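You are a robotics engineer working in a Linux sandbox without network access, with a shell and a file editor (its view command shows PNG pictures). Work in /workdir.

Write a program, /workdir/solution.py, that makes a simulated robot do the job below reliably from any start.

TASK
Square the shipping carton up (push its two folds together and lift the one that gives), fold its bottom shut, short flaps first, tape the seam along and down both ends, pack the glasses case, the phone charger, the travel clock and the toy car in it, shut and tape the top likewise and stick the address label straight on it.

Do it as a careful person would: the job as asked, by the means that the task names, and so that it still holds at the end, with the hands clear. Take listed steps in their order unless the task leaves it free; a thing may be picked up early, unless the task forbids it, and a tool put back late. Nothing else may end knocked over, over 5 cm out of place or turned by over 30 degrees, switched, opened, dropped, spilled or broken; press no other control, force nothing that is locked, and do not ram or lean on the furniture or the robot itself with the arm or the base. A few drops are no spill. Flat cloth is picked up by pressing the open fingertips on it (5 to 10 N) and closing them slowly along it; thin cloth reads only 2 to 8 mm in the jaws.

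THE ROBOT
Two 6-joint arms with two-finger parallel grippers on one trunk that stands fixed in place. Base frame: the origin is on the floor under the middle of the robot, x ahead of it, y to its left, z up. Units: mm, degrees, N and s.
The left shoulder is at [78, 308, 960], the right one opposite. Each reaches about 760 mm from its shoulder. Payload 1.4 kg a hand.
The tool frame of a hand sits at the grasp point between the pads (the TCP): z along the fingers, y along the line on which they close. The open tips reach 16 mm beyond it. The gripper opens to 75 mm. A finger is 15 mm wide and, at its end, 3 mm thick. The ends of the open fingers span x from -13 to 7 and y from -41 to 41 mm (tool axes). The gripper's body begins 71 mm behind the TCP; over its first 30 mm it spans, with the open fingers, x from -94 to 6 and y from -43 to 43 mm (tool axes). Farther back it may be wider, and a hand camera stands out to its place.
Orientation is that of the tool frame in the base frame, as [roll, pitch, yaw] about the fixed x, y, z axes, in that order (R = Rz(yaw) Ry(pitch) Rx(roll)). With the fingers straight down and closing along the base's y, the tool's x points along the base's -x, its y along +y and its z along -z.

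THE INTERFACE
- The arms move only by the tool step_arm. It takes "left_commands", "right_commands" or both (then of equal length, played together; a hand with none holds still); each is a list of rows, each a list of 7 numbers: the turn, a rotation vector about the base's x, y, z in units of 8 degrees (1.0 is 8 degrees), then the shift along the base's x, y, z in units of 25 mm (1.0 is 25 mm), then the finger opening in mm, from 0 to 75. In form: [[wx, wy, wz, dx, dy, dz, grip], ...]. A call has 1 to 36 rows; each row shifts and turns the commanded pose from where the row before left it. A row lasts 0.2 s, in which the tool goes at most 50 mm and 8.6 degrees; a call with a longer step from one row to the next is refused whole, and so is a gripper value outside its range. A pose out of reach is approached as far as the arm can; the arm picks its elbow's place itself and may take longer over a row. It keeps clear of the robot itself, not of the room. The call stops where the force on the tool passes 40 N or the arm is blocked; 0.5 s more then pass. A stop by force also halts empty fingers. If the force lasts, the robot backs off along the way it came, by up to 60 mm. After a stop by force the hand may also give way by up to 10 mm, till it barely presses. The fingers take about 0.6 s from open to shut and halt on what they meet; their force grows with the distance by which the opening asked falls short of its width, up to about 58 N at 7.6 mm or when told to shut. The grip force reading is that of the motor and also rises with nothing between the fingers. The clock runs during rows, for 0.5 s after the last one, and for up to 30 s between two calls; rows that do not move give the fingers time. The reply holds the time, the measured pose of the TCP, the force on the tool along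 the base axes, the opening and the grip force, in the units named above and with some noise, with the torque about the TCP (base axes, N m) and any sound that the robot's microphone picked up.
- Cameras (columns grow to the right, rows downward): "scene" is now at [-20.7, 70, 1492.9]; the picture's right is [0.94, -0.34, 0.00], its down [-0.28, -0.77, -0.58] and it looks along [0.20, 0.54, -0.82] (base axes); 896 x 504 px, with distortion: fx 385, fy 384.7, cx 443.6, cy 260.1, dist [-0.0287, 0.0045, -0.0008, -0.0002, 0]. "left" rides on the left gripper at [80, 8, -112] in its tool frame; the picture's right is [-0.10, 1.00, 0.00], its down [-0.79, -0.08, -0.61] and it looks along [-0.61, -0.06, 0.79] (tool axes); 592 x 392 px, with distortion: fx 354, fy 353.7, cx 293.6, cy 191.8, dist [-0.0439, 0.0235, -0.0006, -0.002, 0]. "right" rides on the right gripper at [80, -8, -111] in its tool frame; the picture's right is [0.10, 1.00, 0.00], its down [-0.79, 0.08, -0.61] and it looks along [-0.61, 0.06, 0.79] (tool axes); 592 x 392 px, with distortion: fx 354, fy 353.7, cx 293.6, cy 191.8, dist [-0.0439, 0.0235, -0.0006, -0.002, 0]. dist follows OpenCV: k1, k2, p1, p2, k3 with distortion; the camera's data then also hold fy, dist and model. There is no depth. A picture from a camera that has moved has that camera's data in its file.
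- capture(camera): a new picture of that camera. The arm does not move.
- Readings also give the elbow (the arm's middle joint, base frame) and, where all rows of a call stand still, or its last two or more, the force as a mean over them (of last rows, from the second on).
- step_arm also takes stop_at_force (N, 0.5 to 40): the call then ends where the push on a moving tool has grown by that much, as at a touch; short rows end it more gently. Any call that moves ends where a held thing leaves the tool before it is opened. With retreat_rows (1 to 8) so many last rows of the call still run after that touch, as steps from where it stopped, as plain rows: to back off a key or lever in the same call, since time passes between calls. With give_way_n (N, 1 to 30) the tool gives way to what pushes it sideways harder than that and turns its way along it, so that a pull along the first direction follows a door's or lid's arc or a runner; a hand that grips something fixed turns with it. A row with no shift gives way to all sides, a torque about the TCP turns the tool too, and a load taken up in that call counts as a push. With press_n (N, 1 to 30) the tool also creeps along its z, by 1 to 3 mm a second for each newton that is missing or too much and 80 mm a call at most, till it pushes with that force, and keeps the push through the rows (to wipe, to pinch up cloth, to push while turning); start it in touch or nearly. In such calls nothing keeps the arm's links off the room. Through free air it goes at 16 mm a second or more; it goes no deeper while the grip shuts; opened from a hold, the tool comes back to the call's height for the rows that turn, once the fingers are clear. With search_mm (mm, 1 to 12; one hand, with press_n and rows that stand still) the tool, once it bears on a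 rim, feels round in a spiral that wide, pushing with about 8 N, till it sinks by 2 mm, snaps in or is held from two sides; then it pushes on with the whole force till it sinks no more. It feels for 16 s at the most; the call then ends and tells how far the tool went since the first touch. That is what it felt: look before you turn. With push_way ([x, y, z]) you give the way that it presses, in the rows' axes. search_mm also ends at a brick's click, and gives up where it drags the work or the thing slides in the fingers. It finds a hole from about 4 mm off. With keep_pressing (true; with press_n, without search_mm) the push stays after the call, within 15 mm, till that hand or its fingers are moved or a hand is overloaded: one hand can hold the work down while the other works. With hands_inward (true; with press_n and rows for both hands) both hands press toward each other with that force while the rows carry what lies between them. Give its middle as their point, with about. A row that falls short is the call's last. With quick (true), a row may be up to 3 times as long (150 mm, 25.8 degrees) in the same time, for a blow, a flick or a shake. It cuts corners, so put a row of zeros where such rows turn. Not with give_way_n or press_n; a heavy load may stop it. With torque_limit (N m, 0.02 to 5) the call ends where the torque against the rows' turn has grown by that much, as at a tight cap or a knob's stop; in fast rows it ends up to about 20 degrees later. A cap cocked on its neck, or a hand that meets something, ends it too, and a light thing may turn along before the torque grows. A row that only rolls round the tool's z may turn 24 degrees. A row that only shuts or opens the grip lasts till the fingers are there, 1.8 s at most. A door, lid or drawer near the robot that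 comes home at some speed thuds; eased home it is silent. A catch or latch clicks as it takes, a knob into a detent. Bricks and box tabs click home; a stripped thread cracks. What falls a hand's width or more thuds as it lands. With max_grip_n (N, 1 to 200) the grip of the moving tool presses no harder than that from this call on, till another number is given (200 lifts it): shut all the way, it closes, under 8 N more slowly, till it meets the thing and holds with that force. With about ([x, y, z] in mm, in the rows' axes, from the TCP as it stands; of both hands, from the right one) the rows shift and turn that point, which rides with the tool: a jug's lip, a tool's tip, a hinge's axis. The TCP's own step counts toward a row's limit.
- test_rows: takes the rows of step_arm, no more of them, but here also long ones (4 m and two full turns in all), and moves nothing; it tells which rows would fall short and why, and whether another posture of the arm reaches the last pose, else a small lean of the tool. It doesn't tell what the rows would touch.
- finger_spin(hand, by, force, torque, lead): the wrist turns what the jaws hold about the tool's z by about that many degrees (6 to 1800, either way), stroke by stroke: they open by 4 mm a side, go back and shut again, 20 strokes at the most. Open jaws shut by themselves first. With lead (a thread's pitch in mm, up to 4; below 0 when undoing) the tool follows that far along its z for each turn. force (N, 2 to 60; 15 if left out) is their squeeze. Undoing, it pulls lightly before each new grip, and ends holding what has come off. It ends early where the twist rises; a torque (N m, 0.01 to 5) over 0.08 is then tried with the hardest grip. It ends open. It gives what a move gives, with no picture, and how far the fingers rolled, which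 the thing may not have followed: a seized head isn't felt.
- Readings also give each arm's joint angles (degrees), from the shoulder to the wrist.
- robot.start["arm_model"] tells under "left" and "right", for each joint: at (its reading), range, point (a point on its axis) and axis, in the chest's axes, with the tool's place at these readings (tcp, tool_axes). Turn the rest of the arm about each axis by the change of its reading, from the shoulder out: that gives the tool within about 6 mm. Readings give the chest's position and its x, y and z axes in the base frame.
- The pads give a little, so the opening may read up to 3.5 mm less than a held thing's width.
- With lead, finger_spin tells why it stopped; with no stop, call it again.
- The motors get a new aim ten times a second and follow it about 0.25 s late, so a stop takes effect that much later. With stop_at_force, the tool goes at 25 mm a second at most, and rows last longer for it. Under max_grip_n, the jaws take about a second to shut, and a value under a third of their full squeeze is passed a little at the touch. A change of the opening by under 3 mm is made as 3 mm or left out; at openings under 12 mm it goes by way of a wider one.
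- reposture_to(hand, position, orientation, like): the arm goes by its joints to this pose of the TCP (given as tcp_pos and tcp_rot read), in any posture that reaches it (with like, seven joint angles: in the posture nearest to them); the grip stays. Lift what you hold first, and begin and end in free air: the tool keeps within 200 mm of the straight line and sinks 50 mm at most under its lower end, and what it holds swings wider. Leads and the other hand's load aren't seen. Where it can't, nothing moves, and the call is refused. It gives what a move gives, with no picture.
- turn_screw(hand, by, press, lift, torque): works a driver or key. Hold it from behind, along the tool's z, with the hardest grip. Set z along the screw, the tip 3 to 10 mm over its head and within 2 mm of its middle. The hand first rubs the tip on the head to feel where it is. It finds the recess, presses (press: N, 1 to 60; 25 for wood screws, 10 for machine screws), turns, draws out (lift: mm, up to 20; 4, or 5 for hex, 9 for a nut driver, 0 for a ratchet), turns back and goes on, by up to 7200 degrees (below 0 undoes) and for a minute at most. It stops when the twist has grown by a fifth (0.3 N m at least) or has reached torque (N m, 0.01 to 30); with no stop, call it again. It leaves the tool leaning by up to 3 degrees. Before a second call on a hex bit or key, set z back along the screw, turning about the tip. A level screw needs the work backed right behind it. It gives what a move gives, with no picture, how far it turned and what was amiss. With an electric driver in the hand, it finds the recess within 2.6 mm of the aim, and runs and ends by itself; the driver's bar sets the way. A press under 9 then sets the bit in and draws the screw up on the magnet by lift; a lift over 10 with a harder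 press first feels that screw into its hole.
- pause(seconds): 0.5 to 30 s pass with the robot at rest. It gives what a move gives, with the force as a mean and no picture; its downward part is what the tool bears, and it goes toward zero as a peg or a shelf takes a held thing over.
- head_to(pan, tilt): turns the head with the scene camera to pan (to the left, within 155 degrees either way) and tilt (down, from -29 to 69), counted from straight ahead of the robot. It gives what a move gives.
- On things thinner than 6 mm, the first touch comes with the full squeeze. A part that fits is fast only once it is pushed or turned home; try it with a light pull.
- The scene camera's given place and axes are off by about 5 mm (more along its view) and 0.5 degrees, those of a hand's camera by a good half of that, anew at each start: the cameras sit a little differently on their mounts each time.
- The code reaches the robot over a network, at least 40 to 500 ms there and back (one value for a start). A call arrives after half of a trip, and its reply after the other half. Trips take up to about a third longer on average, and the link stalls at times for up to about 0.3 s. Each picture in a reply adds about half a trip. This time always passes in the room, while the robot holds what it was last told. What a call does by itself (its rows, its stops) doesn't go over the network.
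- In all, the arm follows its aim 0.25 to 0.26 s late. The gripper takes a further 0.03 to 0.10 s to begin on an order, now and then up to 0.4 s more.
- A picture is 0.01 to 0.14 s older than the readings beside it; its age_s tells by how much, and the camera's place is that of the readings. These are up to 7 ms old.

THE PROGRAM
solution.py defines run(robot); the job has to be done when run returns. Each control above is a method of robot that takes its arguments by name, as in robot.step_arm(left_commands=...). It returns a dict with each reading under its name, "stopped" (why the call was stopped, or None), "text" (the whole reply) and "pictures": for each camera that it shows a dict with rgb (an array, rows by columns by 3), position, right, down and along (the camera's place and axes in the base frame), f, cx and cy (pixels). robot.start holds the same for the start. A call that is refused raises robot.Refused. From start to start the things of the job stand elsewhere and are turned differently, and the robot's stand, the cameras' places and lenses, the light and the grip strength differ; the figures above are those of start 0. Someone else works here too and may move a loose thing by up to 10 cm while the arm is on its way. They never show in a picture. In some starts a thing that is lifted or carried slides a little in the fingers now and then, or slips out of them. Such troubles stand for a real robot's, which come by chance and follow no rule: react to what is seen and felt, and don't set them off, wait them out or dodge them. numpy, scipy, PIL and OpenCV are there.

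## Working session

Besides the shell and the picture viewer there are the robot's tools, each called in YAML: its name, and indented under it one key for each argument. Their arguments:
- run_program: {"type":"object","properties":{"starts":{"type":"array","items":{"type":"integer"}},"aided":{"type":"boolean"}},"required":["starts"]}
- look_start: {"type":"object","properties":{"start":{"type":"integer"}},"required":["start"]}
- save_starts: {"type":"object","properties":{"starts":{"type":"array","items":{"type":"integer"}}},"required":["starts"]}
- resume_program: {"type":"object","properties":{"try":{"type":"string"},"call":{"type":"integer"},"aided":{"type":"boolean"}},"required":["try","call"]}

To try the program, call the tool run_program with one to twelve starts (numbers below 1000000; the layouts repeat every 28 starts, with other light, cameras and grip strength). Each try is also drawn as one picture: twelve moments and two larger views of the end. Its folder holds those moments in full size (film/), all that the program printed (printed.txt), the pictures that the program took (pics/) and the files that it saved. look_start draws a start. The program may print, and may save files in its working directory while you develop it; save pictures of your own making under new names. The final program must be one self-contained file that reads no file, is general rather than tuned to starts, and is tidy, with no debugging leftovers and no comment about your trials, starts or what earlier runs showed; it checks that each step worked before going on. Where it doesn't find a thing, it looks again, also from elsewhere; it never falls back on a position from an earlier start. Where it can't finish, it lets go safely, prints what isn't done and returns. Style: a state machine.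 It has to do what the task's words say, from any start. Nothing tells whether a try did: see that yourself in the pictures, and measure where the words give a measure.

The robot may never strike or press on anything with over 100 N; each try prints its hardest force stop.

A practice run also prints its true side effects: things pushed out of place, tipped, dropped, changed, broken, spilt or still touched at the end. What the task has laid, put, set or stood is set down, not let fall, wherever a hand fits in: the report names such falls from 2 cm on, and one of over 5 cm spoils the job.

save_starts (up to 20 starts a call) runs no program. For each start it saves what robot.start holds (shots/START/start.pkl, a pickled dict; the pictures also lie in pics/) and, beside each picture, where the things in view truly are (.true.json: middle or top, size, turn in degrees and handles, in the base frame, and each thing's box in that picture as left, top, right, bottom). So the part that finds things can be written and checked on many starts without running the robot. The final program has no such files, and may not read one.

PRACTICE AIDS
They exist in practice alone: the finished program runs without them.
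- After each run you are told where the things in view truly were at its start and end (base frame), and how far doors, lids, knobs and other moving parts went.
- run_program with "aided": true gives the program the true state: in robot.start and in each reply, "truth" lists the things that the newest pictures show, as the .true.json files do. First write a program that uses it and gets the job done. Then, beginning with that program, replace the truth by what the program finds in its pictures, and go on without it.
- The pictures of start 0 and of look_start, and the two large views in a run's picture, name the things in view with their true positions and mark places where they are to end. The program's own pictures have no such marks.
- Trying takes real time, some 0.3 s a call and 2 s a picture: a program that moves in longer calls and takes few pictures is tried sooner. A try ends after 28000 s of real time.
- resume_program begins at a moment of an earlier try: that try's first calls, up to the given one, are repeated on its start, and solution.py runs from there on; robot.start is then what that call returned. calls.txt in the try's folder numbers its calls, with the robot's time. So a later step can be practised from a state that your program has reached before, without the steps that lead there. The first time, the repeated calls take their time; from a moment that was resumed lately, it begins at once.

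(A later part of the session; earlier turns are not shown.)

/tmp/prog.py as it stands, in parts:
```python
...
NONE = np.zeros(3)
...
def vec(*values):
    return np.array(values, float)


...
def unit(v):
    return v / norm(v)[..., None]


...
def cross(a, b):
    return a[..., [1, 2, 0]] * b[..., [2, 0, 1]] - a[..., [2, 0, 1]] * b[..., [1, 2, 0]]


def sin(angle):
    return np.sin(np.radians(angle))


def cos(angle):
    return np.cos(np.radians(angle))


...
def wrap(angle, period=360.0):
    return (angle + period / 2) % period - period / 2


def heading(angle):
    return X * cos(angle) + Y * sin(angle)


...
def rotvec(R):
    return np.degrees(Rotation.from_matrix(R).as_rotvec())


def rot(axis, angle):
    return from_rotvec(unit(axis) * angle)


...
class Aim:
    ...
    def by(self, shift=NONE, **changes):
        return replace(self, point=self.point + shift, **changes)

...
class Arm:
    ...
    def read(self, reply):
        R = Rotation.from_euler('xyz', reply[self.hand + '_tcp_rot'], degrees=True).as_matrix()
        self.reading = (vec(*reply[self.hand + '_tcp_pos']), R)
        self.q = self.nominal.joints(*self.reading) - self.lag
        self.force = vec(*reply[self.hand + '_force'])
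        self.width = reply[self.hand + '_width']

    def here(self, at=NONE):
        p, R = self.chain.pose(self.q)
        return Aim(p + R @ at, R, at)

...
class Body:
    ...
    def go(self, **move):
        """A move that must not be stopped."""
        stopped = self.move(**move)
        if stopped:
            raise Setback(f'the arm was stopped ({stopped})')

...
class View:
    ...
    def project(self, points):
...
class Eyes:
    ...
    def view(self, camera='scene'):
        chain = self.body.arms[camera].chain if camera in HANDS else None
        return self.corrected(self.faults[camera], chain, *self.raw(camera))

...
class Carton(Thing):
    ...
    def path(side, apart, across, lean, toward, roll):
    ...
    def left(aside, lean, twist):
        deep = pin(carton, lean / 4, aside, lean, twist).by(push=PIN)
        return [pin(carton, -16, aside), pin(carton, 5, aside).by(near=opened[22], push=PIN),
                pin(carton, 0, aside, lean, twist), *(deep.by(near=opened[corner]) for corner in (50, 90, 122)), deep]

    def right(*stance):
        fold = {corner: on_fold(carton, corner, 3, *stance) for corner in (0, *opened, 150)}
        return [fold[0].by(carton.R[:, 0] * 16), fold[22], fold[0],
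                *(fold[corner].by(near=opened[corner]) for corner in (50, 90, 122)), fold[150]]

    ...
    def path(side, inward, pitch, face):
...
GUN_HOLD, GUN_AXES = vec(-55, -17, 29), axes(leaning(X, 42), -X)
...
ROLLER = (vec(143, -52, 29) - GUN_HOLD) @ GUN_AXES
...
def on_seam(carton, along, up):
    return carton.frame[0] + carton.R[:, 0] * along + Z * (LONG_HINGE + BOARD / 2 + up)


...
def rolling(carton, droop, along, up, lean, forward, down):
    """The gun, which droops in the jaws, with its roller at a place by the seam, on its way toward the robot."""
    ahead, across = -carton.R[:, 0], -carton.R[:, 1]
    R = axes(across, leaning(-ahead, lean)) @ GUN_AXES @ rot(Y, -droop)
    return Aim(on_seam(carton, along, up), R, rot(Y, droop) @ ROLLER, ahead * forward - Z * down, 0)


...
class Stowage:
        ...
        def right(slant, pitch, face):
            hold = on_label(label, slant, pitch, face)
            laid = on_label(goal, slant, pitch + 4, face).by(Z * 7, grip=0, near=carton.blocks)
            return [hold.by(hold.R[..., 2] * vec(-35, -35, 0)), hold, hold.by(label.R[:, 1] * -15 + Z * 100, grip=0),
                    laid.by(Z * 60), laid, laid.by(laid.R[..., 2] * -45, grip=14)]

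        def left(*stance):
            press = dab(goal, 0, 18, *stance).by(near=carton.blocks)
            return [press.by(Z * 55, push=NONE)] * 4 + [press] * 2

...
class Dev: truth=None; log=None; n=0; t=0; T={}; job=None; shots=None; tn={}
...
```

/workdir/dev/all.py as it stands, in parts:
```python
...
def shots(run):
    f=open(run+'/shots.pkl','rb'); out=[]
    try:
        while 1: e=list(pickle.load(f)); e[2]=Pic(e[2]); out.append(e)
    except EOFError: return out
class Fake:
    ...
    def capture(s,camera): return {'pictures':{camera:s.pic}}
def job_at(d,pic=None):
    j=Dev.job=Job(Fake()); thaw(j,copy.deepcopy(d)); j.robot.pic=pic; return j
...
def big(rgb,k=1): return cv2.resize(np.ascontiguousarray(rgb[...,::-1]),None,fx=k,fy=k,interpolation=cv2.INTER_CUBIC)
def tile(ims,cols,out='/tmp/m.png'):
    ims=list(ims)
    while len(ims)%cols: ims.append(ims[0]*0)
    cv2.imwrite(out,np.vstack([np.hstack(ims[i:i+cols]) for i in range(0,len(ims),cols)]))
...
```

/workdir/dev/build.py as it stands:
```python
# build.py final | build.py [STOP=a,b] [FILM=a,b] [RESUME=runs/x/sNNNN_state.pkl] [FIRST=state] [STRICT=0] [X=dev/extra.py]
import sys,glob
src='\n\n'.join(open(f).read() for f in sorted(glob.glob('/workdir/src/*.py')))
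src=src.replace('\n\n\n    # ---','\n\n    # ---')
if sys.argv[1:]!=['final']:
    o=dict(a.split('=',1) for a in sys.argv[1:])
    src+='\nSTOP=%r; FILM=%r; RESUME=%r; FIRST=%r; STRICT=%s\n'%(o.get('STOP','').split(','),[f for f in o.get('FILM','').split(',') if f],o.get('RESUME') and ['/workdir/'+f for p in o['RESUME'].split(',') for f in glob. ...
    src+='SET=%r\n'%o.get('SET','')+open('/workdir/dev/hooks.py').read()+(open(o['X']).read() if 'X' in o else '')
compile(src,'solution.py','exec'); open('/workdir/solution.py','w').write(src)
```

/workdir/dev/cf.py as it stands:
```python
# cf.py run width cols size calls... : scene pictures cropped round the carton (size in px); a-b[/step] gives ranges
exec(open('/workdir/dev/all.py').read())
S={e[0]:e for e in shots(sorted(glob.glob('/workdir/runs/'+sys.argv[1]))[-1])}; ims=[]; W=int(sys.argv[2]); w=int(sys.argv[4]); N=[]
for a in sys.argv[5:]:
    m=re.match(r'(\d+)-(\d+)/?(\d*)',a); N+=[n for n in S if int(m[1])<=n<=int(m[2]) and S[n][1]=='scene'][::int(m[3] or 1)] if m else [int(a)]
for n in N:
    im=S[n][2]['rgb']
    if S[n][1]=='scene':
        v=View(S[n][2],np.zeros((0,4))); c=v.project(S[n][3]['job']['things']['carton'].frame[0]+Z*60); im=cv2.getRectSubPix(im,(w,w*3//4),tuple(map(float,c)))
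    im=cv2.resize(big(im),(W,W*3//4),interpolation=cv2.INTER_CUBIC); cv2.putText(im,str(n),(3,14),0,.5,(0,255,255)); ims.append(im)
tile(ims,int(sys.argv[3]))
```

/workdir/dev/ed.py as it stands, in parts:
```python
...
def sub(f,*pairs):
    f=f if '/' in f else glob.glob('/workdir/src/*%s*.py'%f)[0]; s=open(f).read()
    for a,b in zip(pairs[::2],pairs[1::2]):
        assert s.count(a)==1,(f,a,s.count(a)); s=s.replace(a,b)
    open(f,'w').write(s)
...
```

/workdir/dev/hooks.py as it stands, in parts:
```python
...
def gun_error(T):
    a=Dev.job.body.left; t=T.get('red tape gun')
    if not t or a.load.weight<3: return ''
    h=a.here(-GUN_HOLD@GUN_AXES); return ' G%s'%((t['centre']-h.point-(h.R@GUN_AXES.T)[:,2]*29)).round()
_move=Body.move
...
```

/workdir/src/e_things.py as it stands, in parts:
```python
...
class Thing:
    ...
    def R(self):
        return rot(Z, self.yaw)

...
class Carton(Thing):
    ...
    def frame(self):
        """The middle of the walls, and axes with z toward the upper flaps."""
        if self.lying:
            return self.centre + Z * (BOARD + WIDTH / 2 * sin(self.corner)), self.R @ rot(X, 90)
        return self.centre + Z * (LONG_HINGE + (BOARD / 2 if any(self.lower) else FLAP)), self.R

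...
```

resume_program:
  try: "091_start44"
  call: 178
  aided: true

```text
start 44: the program ran to its end; ended at 610 s after 123 calls; force stops 0; side effects: none; picture: runs/092_start44/film.png
truly, at the start (base frame, mm): glasses case middle [534.0, -170.0, 762.0], turned -78.0 degrees; shipping carton inside top [316.0, 242.0, 818.0], turned -77.0 degrees; phone charger middle [432.0, -108.0, 758.0], turned -84.0 degrees; travel clock middle [441.0, -183.0, 772.0], turned -75.0 degrees; toy car middle [454.0, -260.0, 763.0], turned -77.0 degrees; address label middle [675.0, -112.0, 815.0], turned -87.0 degrees; shipping carton left wall middle [351.0, 287.0, 748.0], turned to 2.0 degrees (shut 90.0, open 0.0); shipping carton front bottom flap middle [273.0, 232.0, 742.0], turned to 0.0 degrees (shut 90.0, open 0.0); shipping carton left bottom flap middle [269.0, 267.0, 748.0], turned to 0.0 degrees (shut 90.0, open 0.0); shipping carton back wall middle [393.0, 106.0, 751.0], turned to 178.0 degrees (shut 90.0, open 0.0); shipping carton back bottom flap middle [307.0, 86.0, 751.0], turned to 0.0 degrees (shut 90.0, open 0.0); shipping carton right bottom flap middle [318.0, 53.0, 744.0], turned to -0.0 degrees (shut 90.0, open 0.0); shipping carton left top flap middle [434.0, 306.0, 748.0], turned to 0.0 degrees (shut 90.0, open 0.0); shipping carton front top flap middle [446.0, 273.0, 742.0], turned to 0.0 degrees (shut 90.0, open 0.0); shipping carton back top flap middle [480.0, 127.0, 751.0], turned to 0.0 degrees (shut 90.0, open 0.0); lost property tray middle [489.0, -177.0, 747.0], turned -80.0 degrees
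truly, at the end (base frame, mm): shipping carton middle [418.0, 52.0, 866.0], turned -41.0 degrees; glasses case middle [534.0, -170.0, 762.0], turned -78.0 degrees; shipping carton inside top [468.0, 110.0, 911.0], turned -41.0 degrees; phone charger middle [432.0, -108.0, 758.0], turned -84.0 degrees; travel clock middle [441.0, -183.0, 772.0], turned -75.0 degrees; toy car middle [454.0, -260.0, 763.0], turned -77.0 degrees; address label middle [675.0, -112.0, 815.0], turned -87.0 degrees; shipping carton left bottom flap middle [411.0, 161.0, 913.0], turned to 90.0 degrees (shut 90.0, open 0.0)
truly, parts that move: shipping carton left wall turns from 90 (shut) to 0 (open) degrees: 2 at the start, 2 to 135 on the way, 91.7 at the end; shipping carton front bottom flap turns from 90 (shut) to 0 (open) degrees: 0 at the start, 0 to 90.3 on the way, 90.3 at the end; shipping carton left bottom flap turns from 90 (shut) to 0 (open) degrees: 0 at the start, -0.4 to 164.5 on the way, 90 at the end; shipping carton back wall turns from 90 (shut) to 0 (open) degrees: 178 at the start, 45 to 178 on the way, 88.3 at the end; shipping carton back bottom flap turns from 90 (shut) to 0 (open) degrees: 0 at the start, -1.1 to 90.3 on the way, 90.3 at the end; shipping carton right bottom flap turns from 90 (shut) to 0 (open) degrees: -0 at the start, -1 to 164 on the way, 90 at the end; shipping carton left top flap turns from 90 (shut) to 0 (open) degrees: 0 at the start, 0 to 0 on the way, 0 at the end; shipping carton front top flap turns from 90 (shut) to 0 (open) degrees: 0 at the start, -0.4 to 5 on the way, 0.8 at the end
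301 tape the tape has not stuck all the way
```

```bash
cd /workdir && dev/L | grep -v "take\|set_\|put_\|found" | sed 's/ err.*//; s/ w22//; s/ w75//; s/ w0//; s/,866//' | cut -c1-110
```

```text
resumed 178 tape 0.5
== tape 178 t 0 cpu 0.6
  plan l 25/19 [32 45  0] r 25/24 [43 18  0]
186 perf l 0,1,-1 p0 r -3,0,4 p0 w75 kbf=53 fbf=46 C=416,45/-34/90
188 perf l 3,-1,2 p11 r -7,3,3 p11 w75 kbf=53 fbf=46 rbf=89 C=417,44,867/-34/90
190 perf l 3,-2,1 p11 r -6,3,2 p11 w75 kbf=53 fbf=46 rbf=89 C=417,44,875/-34/91
192 perf l 1,-3,3 p11 r -8,5,1 p11 w75 kbf=53 fbf=46 rbf=89 C=418,44,876/-34/91
194 perf l 1,-3,3 p11 r -9,5,1 p11 w75 kbf=53 fbf=46 rbf=89 C=420,44,876/-36/92
196 perf l 0,-4,2 p11 r -10,4,0 p11 w75 kbf=53 fbf=46 rbf=89 C=421,44,876/-37/92
198 perf l 0,-3,2 p11 r -10,5,1 p11 w75 kbf=53 fbf=46 rbf=89 C=422,45,876/-39/92
200 perf l 2,-4,3 p11 r -8,4,5 p11 w75 kbf=53 fbf=46 rbf=89 C=425,44,868/-39/91
202 perf l 3,-4,6 p11 r -7,4,7 p11 w75 kbf=53 fbf=46 rbf=89 C=425,44/-39/90
204 perf l 0,-2,0 p0 r -3,2,5 p0 w75 kbf=53 fbf=46 rbf=89 C=424,45/-39/90
206 perf l 1,-2,1 p0 r -6,2,6 p0 w75 kbf=53 fbf=46 rbf=89 C=424,45/-39/90
  seen 210 (469 107 -37.3) S c90 [85 52 80 50] -> (464 110 -38.4) S c90 [91 52 84 50] 0.93
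  seen 210 (455 110 -32.2) S c90 [85 52 80 50] -> (464 110 -38.4) S c90 [91 52 84 50] 0.93
  plan l 25/25 [  0   0 180 230]
  plan l 25/25 [ 0 60]
  plan l 25/25 [ 0 60]
  handle 5.8
  plan l 25/25 [48] r 25/22 [ 73  27  87 148]
  handle 5.6
  plan l 25/25 [48] r 25/22 [ 73  27  87 148]
236 tape r -1,-1,-4 p1 kbf=53 fbf=46 rbf=89 C=424,45/-39/90 G[-0. -1.  1.]
238 tape r -1,-2,-2 p3 kbf=53 fbf=57 rbf=89 C=425,45/-39/90 G[-0. -1.  1.]
240 tape r -1,-2,-3 p6 kbf=53 fbf=73 C=425,45/-39/90 G[-0. -1.  1.]
242 tape r -2,-4,-5 p14 kbf=53 C=426,46/-39/90 G[-0. -1.  1.]
244 tape l 0,0,7 p0 kbf=53 C=426,46/-39/90 G[ 0. -1.  3.]
250 tape l -12,3,-16 p4 r -2,-4,-5 p14 kbf=67 C=426,46/-39/90 G[1. 1. 4.]
  >> 252 heard: rip
252 tape l -18,9,-26 p6 r -2,-4,-5 p14  C=426,46/-39/90 G[2. 2. 5.]
254 tape l -10,9,-13 p11 r -2,-3,-5 p14  C=426,46/-39/90 G[2. 2. 9.]
  >> 256 heard: rip, rip, rip
256 tape l -9,5,-11 p8 r -2,-3,-5 p14  C=426,46/-39/90 G[ 1.  4. 10.]
258 tape l 0,5,1 p0 r -2,-3,-5 p14  C=426,46/-39/90 G[-1. -2.  4.]
260 tape l -2,3,0 p0 r -2,-3,-5 p14  C=426,46/-39/90 G[-5. -4.  4.]
262 tape l -2,3,0 p0 r 0,-2,-6 p0  C=423,43/-39/90 G[-4. -4.  3.]
  plan l 25/25 [0] r 25/22 [ 37 -47   0]
270 tape l -3,-1,-7 p0 r 0,1,6 p0 w74  C=423,43/-39/90 G[-6. -5.  3.]
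272 tape l 4,-1,8 p9 r -8,6,7 p9  C=414,56/-42/90 G[-6. -4. -1.]
274 tape l 4,-1,5 p9 r -8,6,7 p9  C=414,55/-42/90 G[-7. -5. -1.]
276 tape l 4,-1,1 p8 r -5,7,10 p8  C=416,56,868/-41/90 G[-1.  0. -2.]
  >> 278 heard: snap
278 tape l 7,-5,3 p7 r 0,5,10 p7  C=421,52,869/-41/90 G[-0.  1.  0.]
280 tape l -1,-2,0 p0 r 0,2,8 p0 w74  C=418,52/-41/90 G[ 2. -1.  4.]
282 tape l -3,-2,-2 p0 r 0,1,8 p0 w74  C=418,52/-41/90 G[1. 0. 3.]
  seen 300 (464 110 -38.4) S c90 [91 52 84 50] -> (460 116 -40.1) S c90 [91 85 86 85] 0.91
  seen 300 (464 110 -38.4) S c90 [90 90 90 90] -> (460 116 -40.1) S c90 [90 90 90 90] 0.92
  tape ##########
  tape ........
SETBACK the tape has not stuck all the way ['tape', 'check_tape']
```

```bash
cd /workdir && python3 dev/cf.py 092_start44 400 3 150 256 262 270 272 274 276 278 280 300
```

```text
Traceback (most recent call last):
  File "/workdir/dev/cf.py", line 7, in <module>
    im=S[n][2]['rgb']
       ~^^^
KeyError: 256
```

View /tmp/m.png

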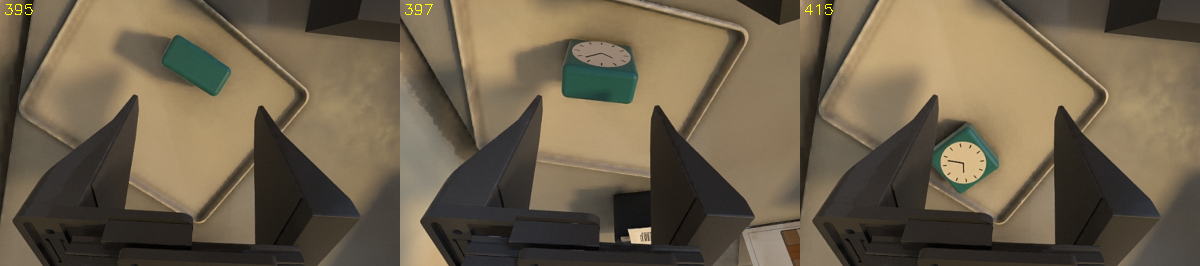

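```bash
cd /workdir && python3 dev/cf.py 092_start44 400 3 190 257 263 271 273 275 277 279 281 300
```

```text
(no output)
```

View /tmp/m.png

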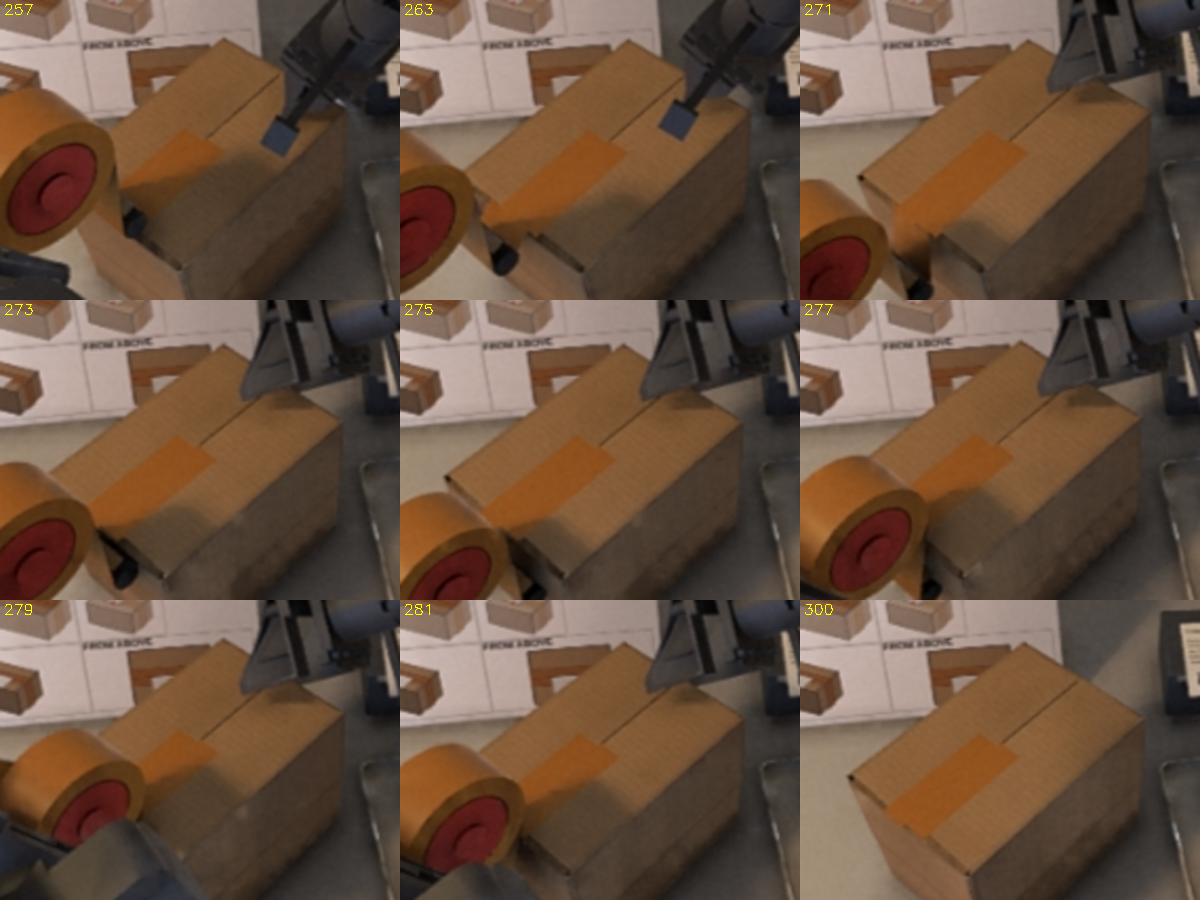

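```bash
cd /workdir && cat > /tmp/t1.py <<'E'
exec(open('/workdir/dev/all.py').read())
Dev.log=open('/dev/null','w'); ims=[]
S={e[0]:e for e in shots('runs/092_start44')}
for n in (255,263,271,273,275,277,279):
    e=S[n]; j=job_at(e[3],e[2]); v=j.eyes.view(); c=j.things['carton']; T={t['name']:t for t in e[4]}
    g=T['red tape gun']; h=j.body.left.here(ROLLER); G=h.R@GUN_AXES.T
    print(n,{k:x for k,x in g.items() if k not in('name','box','size')},'roller',(h.point-on_seam(c,0,0))@c.R,'u',G[:,0]@c.R*57,'w',G[:,2]@c.R*57,'F',j.body.left.force@c.R)
    if n>255:
        k=8; im=big(e[2]['rgb'],k)
        for w in (-25,25):
            for a in range(0,360,20): cv2.circle(im,tuple(((v.project(h.point+G@(heading(a)*12+Z*w))+.5)*k).astype(int).tolist()),1,(0,255,0),-1)
        p=v.project(on_seam(c,-120,-25))*k; ims.append(np.clip(cv2.getRectSubPix(im,(400,400),tuple(map(float,p+(60,60))))*1.7,0,255).astype(np.uint8))
tile(ims,3)
E
python3 /tmp/t1.py
```

```text
255 {'centre': [423.0, 148.0, 1066.0], 'yaw': -38.0, 'tilt': 91, 'foot_top_z': [913.0, 1219.0], 'handles': [[361.0, 196.0, 1120.0]]} roller [ 8.4  1.7 -0.5] u [ 40.2  -0.  -40.4] w [ -0.4 -57.   -0.3] F [-0.9 -0.8  7.5]
263 {'centre': [283.0, 249.0, 1059.0], 'yaw': -41.0, 'tilt': 89, 'foot_top_z': [921.0, 1197.0], 'handles': [[216.0, 306.0, 1097.0]]} roller [-137.5    1.6   13.9] u [ 47.5   0.2 -31.6] w [  0.6 -57.    0.5] F [ 0.   0.6 -5.5]
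271 {'centre': [274.0, 250.0, 1010.0], 'yaw': -42.0, 'tilt': 88, 'foot_top_z': [877.0, 1144.0], 'handles': [[207.0, 308.0, 1044.0]]} roller [-137.8   -2.8  -30.6] u [ 49.   -0.3 -29.2] w [ -0.  -57.    0.6] F [-0.2 -0.8 -2.9]
273 {'centre': [284.0, 246.0, 1016.0], 'yaw': -40.0, 'tilt': 89, 'foot_top_z': [884.0, 1147.0], 'handles': [[215.0, 304.0, 1048.0]]} roller [-121.8    2.2  -15.7] u [ 50.3   0.4 -26.8] w [  0.4 -57.   -0.1] F [-10.5   2.   -4.2]
275 {'centre': [284.0, 243.0, 978.0], 'yaw': -40.0, 'tilt': 90, 'foot_top_z': [845.0, 1111.0], 'handles': [[216.0, 301.0, 1012.0]]} roller [-121.4    1.6  -55. ] u [ 49.9   0.5 -27.6] w [  0.2 -57.   -0.6] F [-8.6  0.1 -2. ]
277 {'centre': [315.0, 228.0, 994.0], 'yaw': -40.0, 'tilt': 90, 'foot_top_z': [840.0, 1148.0], 'handles': [[256.0, 277.0, 1050.0]]} roller [-121.1    1.9  -59.4] u [ 41.3   0.5 -39.3] w [ -0.2 -57.   -0.8] F [-8.1  0.6 -6.9]
279 {'centre': [337.0, 212.0, 1009.0], 'yaw': -40.0, 'tilt': 89, 'foot_top_z': [846.0, 1172.0], 'handles': [[286.0, 254.0, 1078.0]]} roller [-119.6    0.9  -56.5] u [ 33.5   0.4 -46.1] w [  0.1 -57.   -0.4] F [-8.3  0.3 -5.8]
```

View /tmp/m.png

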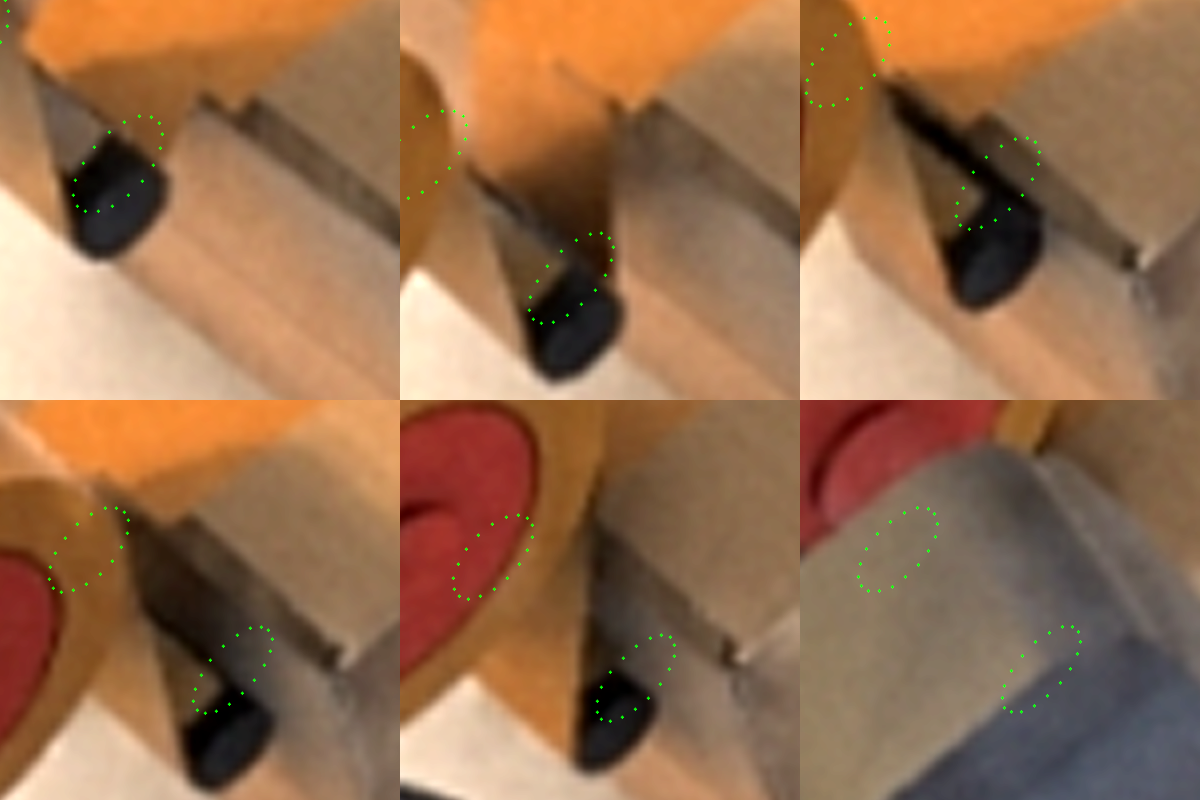

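```bash
cd /workdir; cat > /tmp/t1.py <<'E'
exec(open('/workdir/dev/all.py').read())
Dev.log=open('/dev/null','w')
def true_gun(g,guess):
    best=None
    w=heading(g['yaw']-90)*sin(g['tilt'])+Z*cos(g['tilt']); d=unit(vec(*g['handles'][0])-g['centre']); u=rot(w,-10.4)@-d
    u=heading(g['yaw'])*math.sqrt(1-u[2]**2)+Z*u[2]; side=heading(g['yaw']-90); v0=cross(side,u); a=np.degrees(np.arcsin(cos(g['tilt'])/v0[2])); w=side*cos(a)+v0*sin(a)
    return vec(*g['centre']),np.transpose([u,cross(w,u),w])
for r in sorted(glob.glob('runs/091_start*'))+['runs/090_start30','runs/092_start44']:
    S=shots(r); L=open(r+'/log.txt').read().split('\n'); C=None
    for e in S:
        T={t['name']:t for t in e[4] or []}; C=T.get('shipping carton',C)
        if e[1]=='left' and e[5][-2]=='tape' and 'red tape gun' in T:
            j=job_at(e[3],e[2]); c=j.things['carton']; p,G=true_gun(T['red tape gun'],0); h=j.body.left.here(ROLLER); H=h.R@GUN_AXES.T
            err=(p+G@vec(143,-52,0)-h.point)@c.R; k=1 if any(c.lower) else -1
            tc=vec(*C['centre'])+heading(C['yaw']+90)*76.85*(-k); ce=(tc-c.frame[0])@c.R
            i=next(i for i,l in enumerate(L) if re.match(r'\d+ tape',l) and int(l.split()[0])>e[0]); res=[l[7:] for l in L[i:i+40] if l.startswith('  tape')][1:2]
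            print(r[-2:],e[0],'roller err',err.round(),'turn',(rotvec(G@H.T)@c.R).round(),'carton err',ce[:2].round(),'%.0f'%wrap(C['yaw']-c.yaw,180),'lateral %.0f'%(err[1]-ce[1]),*res)
E
python3 /tmp/t1.py
```

```text
41 357 roller err [-5. -9. -0.] turn [-0.  1. -2.] carton err [ 3. -2.] -0 lateral -7 ...#.
42 212 roller err [ 2. -1. -3.] turn [-0.  1. -1.] carton err [9. 5.] -0 lateral -7
43 240 roller err [-6. -6.  2.] turn [ 0.  1. -1.] carton err [6. 2.] -0 lateral -8 #####
43 293 roller err [-5. -4. -0.] turn [ 0.  1. -1.] carton err [5. 0.] -1 lateral -5 #####
43 350 roller err [-5. -4. -2.] turn [ 0.  1. -0.] carton err [2. 2.] -0 lateral -7 #####
43 637 roller err [-5. -4. -0.] turn [ 0.  1. -1.] carton err [3. 0.] -1 lateral -5 #####
43 695 roller err [-5. -2. -0.] turn [0. 1. 0.] carton err [ 0. -0.] -1 lateral -1 #####
44 204 roller err [-2. -3. -0.] turn [-0.  1. -1.] carton err [10.  2.] -1 lateral -4 .....
44 263 roller err [-3.  0.  0.] turn [-0.  1. -0.] carton err [8. 1.] -1 lateral -1 .....
44 309 roller err [-2. -4. -1.] turn [-1.  2. -1.] carton err [8. 2.] -0 lateral -6 #####
44 365 roller err [ 13.   6. -15.] turn [ 1.  1. -0.] carton err [3. 1.] -1 lateral 5 .....
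44 416 roller err [-3. -4. -1.] turn [-1.  2. -1.] carton err [5. 0.] -1 lateral -4 #....
44 458 roller err [-5. -1. -1.] turn [-1.  2. -0.] carton err [6. 1.] -0 lateral -3 #....
44 508 roller err [-3. -4.  0.] turn [-0.  1. -2.] carton err [5. 0.] -1 lateral -4 #####
44 845 roller err [-4. -3. -1.] turn [-0.  2. -2.] carton err [ 3. -2.] -0 lateral -1 #####
44 902 roller err [-2. -3.  0.] turn [-0.  2. -1.] carton err [ 5. -2.] -1 lateral -1 #####
45 199 roller err [ 4.  4. -1.] turn [2. 0. 1.] carton err [4. 2.] 0 lateral 2 #####
45 256 roller err [ 4. -7. -2.] turn [ 0.  0. -1.] carton err [ 5. -0.] -1 lateral -7 .....
45 299 roller err [ 3. -6. -4.] turn [ 0.  1. -1.] carton err [ 6. -1.] -0 lateral -5 #####
45 558 roller err [ 2. -5. -3.] turn [-0.  1. -1.] carton err [5. 1.] -1 lateral -6 #####
45 611 roller err [ 2. -3. -3.] turn [-0.  1. -0.] carton err [4. 1.] -1 lateral -4 #####
46 251 roller err [-8. -3.  2.] turn [ 0.  0. -0.] carton err [-1. -1.] 1 lateral -2 #####
46 309 roller err [-8. -4.  1.] turn [ 1.  0. -0.] carton err [ 3. -1.] 0 lateral -3 #####
48 240 roller err [-25.  -4.  -0.] turn [1. 1. 1.] carton err [-17.   0.] 1 lateral -4 #####
48 296 roller err [-20.  -0.  -2.] turn [2. 0. 2.] carton err [-10.  -3.] 1 lateral 3 #####
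49 198 roller err [-2. -7.  1.] turn [-1.  1. -1.] carton err [8. 0.] -1 lateral -7 ..###
49 254 roller err [ 3. -0. -1.] turn [1. 1. 0.] carton err [12. -2.] -1 lateral 2 #####
49 494 roller err [ 0. -9.  1.] turn [ 0.  1. -2.] carton err [12. -5.] -2 lateral -4 #####
49 530 roller err [ 2. -7.  3.] turn [ 0.  1. -2.] carton err [12. -5.] -2 lateral -2 #####
49 587 roller err [  2. -10.  -1.] turn [-1.  1. -2.] carton err [ 5. -4.] -2 lateral -7 #####
50 209 roller err [ -4. -11.  -2.] turn [-0.  1. -2.] carton err [ 1. -2.] -1 lateral -9 #####
50 270 roller err [ -1. -11.  -1.] turn [ 0. -0. -2.] carton err [ 9. -9.] 3 lateral -3 #####
51 198 roller err [-0.  0.  4.] turn [-1. -1. -0.] carton err [3. 6.] 0 lateral -6 #####
51 296 roller err [ 3. -2.  1.] turn [-1. -0. -1.] carton err [13.  4.] 0 lateral -6 #####
30 561 roller err [-2. -7. -5.] turn [ 0.  2. -0.] carton err [3. 1.] -0 lateral -8 #####
30 618 roller err [-3. -4. -6.] turn [ 0.  2. -0.] carton err [-3. -0.] -0 lateral -4 #####
44 235 roller err [-4. -4. -1.] turn [-1.  2. -1.] carton err [10.  1.] -1 lateral -4 ........
```

```bash
cd /workdir && cat > dev/mkstate.py <<'E'
# mkstate.py run call : a state file from a shot, to resume in the middle of a state with X=...
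exec(open('/workdir/dev/all.py').read())
r='/workdir/runs/'+sys.argv[1]; n=int(sys.argv[2]); e=[e for e in shots(r) if e[0]==n][0]; pickle.dump((n,'give_up',e[3]),open(r+'/m%04d.pkl'%n,'wb'))
E
python3 dev/mkstate.py 092_start44 273
python3 - <<'E'
import sys; sys.path.insert(0,'dev')
from ed import *
sub('/workdir/dev/hooks.py',"""    h=a.here(-GUN_HOLD@GUN_AXES); return ' G%s'%((t['centre']-h.point-(h.R@GUN_AXES.T)[:,2]*29)).round()""",
"""    g=t; C=T.get('C'); w=heading(g['yaw']-90)*sin(g['tilt'])+Z*cos(g['tilt']); u=rot(w,-10.4)@-unit(vec(*g['handles'][0])-g['centre'])
    if not C or g['tilt']<60: return ''
    u=heading(g['yaw'])*math.sqrt(1-u[2]**2)+Z*u[2]; side=heading(g['yaw']-90); v0=cross(side,u); b=np.degrees(np.arcsin(np.clip(cos(g['tilt'])/v0[2],-1,1))); w=side*cos(b)+v0*sin(b)
    yaw=wrap(C['yaw']+45,180)-45; top=vec(*C['centre'])+heading(C['yaw']+90)*76.85*(1 if C['centre'][2]>830 else -1)+Z*52.5
    return ' R%s b%.0f y%.0f'%(((g['centre']+143*u-52*cross(w,u)-top)@rot(Z,yaw)).round().astype(int),np.degrees(np.arccos(-u[2])),g['yaw']-yaw)""")
E
cat > dev/x1.py <<'E'
def extra(job):
    body=job.body; shut=job.things['carton']; y=shut.R[:,1]; back=body.right.aim
    def press(side,up,f=9):
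        body.go(step=6,left=[body.left.aim.by(shut.R[:,0]*-10,push=NONE),rolling(shut,0,-136,up,58,0,0).by(y*side),rolling(shut,0,-125,up,58,-f,0).by(y*side)],right=[back.by(push=NONE)]*2+[back.by(push=back.push*f/9)])
    for side in (4,8,12,16): press(side,-26)
    for side in (36,32,28,24,20,16): press(side,-45)
    for f in (2,3,4,5,6): press(15,-68,f)
    job.robot.capture(camera='scene')
E
python3 dev/build.py RESUME='092_start44/m0273*' STOP=give_up X=dev/x1.py
```

```text
(no output)
```

resume_program:
  try: "092_start44"
  call: 273
  aided: true

```text
start 44: the program ran to its end; ended at 607 s after 16 calls; force stops 0; side effects: lp carton right is still touched; lp gun is still touched; picture: runs/093_start44/film.png
truly, at the start (base frame, mm): glasses case middle [534.0, -170.0, 762.0], turned -78.0 degrees; shipping carton inside top [316.0, 242.0, 818.0], turned -77.0 degrees; phone charger middle [432.0, -108.0, 758.0], turned -84.0 degrees; travel clock middle [441.0, -183.0, 772.0], turned -75.0 degrees; toy car middle [454.0, -260.0, 763.0], turned -77.0 degrees; address label middle [675.0, -112.0, 815.0], turned -87.0 degrees; shipping carton left wall middle [351.0, 287.0, 748.0], turned to 2.0 degrees (shut 90.0, open 0.0); shipping carton front bottom flap middle [273.0, 232.0, 742.0], turned to 0.0 degrees (shut 90.0, open 0.0); shipping carton left bottom flap middle [269.0, 267.0, 748.0], turned to 0.0 degrees (shut 90.0, open 0.0); shipping carton back wall middle [393.0, 106.0, 751.0], turned to 178.0 degrees (shut 90.0, open 0.0); shipping carton back bottom flap middle [307.0, 86.0, 751.0], turned to 0.0 degrees (shut 90.0, open 0.0); shipping carton right bottom flap middle [318.0, 53.0, 744.0], turned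 to -0.0 degrees (shut 90.0, open 0.0); shipping carton left top flap middle [434.0, 306.0, 748.0], turned to 0.0 degrees (shut 90.0, open 0.0); shipping carton front top flap middle [446.0, 273.0, 742.0], turned to 0.0 degrees (shut 90.0, open 0.0); shipping carton back top flap middle [480.0, 127.0, 751.0], turned to 0.0 degrees (shut 90.0, open 0.0); lost property tray middle [489.0, -177.0, 747.0], turned -80.0 degrees
truly, at the end (base frame, mm): shipping carton middle [412.0, 60.0, 866.0], turned -42.0 degrees; glasses case middle [534.0, -170.0, 762.0], turned -78.0 degrees; shipping carton inside top [464.0, 117.0, 911.0], turned -42.0 degrees; phone charger middle [432.0, -108.0, 758.0], turned -84.0 degrees; travel clock middle [441.0, -183.0, 772.0], turned -75.0 degrees; toy car middle [454.0, -260.0, 763.0], turned -77.0 degrees; address label middle [675.0, -112.0, 815.0], turned -87.0 degrees; shipping carton right bottom flap middle [516.0, 68.0, 913.0], turned to 89.9 degrees (shut 90.0, open 0.0); shipping carton right wall middle [545.0, 44.0, 866.0], turned to 91.7 degrees (shut 90.0, open 0.0); red tape gun middle [298.0, 256.0, 973.0], turned -40.0 degrees; shipping carton front bottom flap middle [438.0, 88.0, 917.0], turned to 90.2 degrees (shut 90.0, open 0.0); shipping carton back bottom flap middle [487.0, 149.0, 917.0], turned to 90.2 degrees (shut 90.0, open 0.0); shipping carton back wall middle [512.0, 177.0, 866.0], turned to 88.3 degrees (shut 90.0, open 0.0); shipping carton left bottom flap middle [409.0, 169.0, 913.0], turned to 89.9 degrees (shut 90.0, open 0.0); shipping carton front top flap middle [413.0, 60.0, 778.0], turned to 0.6 degrees (shut 90.0, open 0.0); shipping carton left wall middle [379.0, 194.0, 866.0], turned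 to 91.7 degrees (shut 90.0, open 0.0)
truly, parts that move: shipping carton left wall turns from 90 (shut) to 0 (open) degrees: 2 at the start, 2 to 92.4 on the way, 91.7 at the end; shipping carton front bottom flap turns from 90 (shut) to 0 (open) degrees: 0 at the start, 0 to 90.3 on the way, 90.2 at the end; shipping carton left bottom flap turns from 90 (shut) to 0 (open) degrees: 0 at the start, 0 to 90.2 on the way, 89.9 at the end; shipping carton back wall turns from 90 (shut) to 0 (open) degrees: 178 at the start, 87.6 to 178 on the way, 88.3 at the end; shipping carton back bottom flap turns from 90 (shut) to 0 (open) degrees: 0 at the start, 0 to 90.3 on the way, 90.2 at the end; shipping carton right bottom flap turns from 90 (shut) to 0 (open) degrees: -0 at the start, -0 to 90.1 on the way, 89.9 at the end; shipping carton left top flap turns from 90 (shut) to 0 (open) degrees: 0 at the start, 0 to 0 on the way, -0 at the end; shipping carton front top flap turns from 90 (shut) to 0 (open) degrees: 0 at the start, -0.2 to 1.9 on the way, 0.6 at the end
```

```bash
cd /workdir && dev/L | sed 's/ err.*//; s/ w22//; s/ w75//; s/ w0//; s/,866//' | cut -c1-110
```

```text
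resumed 273 give_up 0.7
== stop give_up 273 0
274 pres l 5,0,12 p9 r -7,7,7 p9  C=415,56,867/-42/90 R[-127  -14  -19] b58 y2
  >> 275 heard: rip
275 pres l 6,2,12 p9 r -8,6,7 p9  C=414,57,867/-42/90 R[-128   -6  -21] b57 y3
276 pres l 6,2,11 p9 r -7,8,10 p9  C=414,58/-42/90 R[-127   -2  -20] b57 y3
277 pres l 7,4,11 p9 r -8,8,9 p9  C=413,61,867/-44/90 R[-128    0  -22] b57 y6
278 pres l 5,-1,8 p9 r -9,8,9 p9  C=412,60/-43/90 R[-129   24  -45] b56 y5
  >> 279 heard: rip
279 pres l 5,1,6 p9 r -10,9,10 p9  C=411,64/-45/90 R[-130   13  -48] b56 y7
280 pres l 4,1,4 p9 r -11,9,9 p9  C=410,65,867/-45/90 R[-129    9  -51] b56 y7
281 pres l 4,3,6 p9 r -10,10,10 p9  C=410,64,867/-45/90 R[-128    5  -48] b56 y7
  >> 282 heard: rip
282 pres l 5,4,7 p9 r -10,9,10 p9  C=410,62/-44/90 R[-128    6  -46] b56 y6
283 pres l 4,1,6 p9 r -9,9,12 p9  C=410,57,868/-43/90 R[-129    2  -48] b56 y4
284 pres l 2,0,2 p2 r -4,6,10 p2 w74  C=412,56/-42/90 R[-128   -1  -67] b56 y2
285 pres l 2,1,3 p3 r -5,6,10 p3  C=412,58/-42/90 R[-127   -2  -66] b56 y2
286 pres l 2,-1,4 p4 r -4,8,14 p4  C=413,57,868/-42/90 R[-127   -2  -69] b57 y2
287 pres l 0,-1,3 p5 r -7,9,12 p5  C=412,60/-42/90 R[-128   -6  -69] b56 y2
288 pres l 2,0,4 p6 r -6,10,12 p6  C=412,60/-42/90 R[-126   -4  -68] b56 y2
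```

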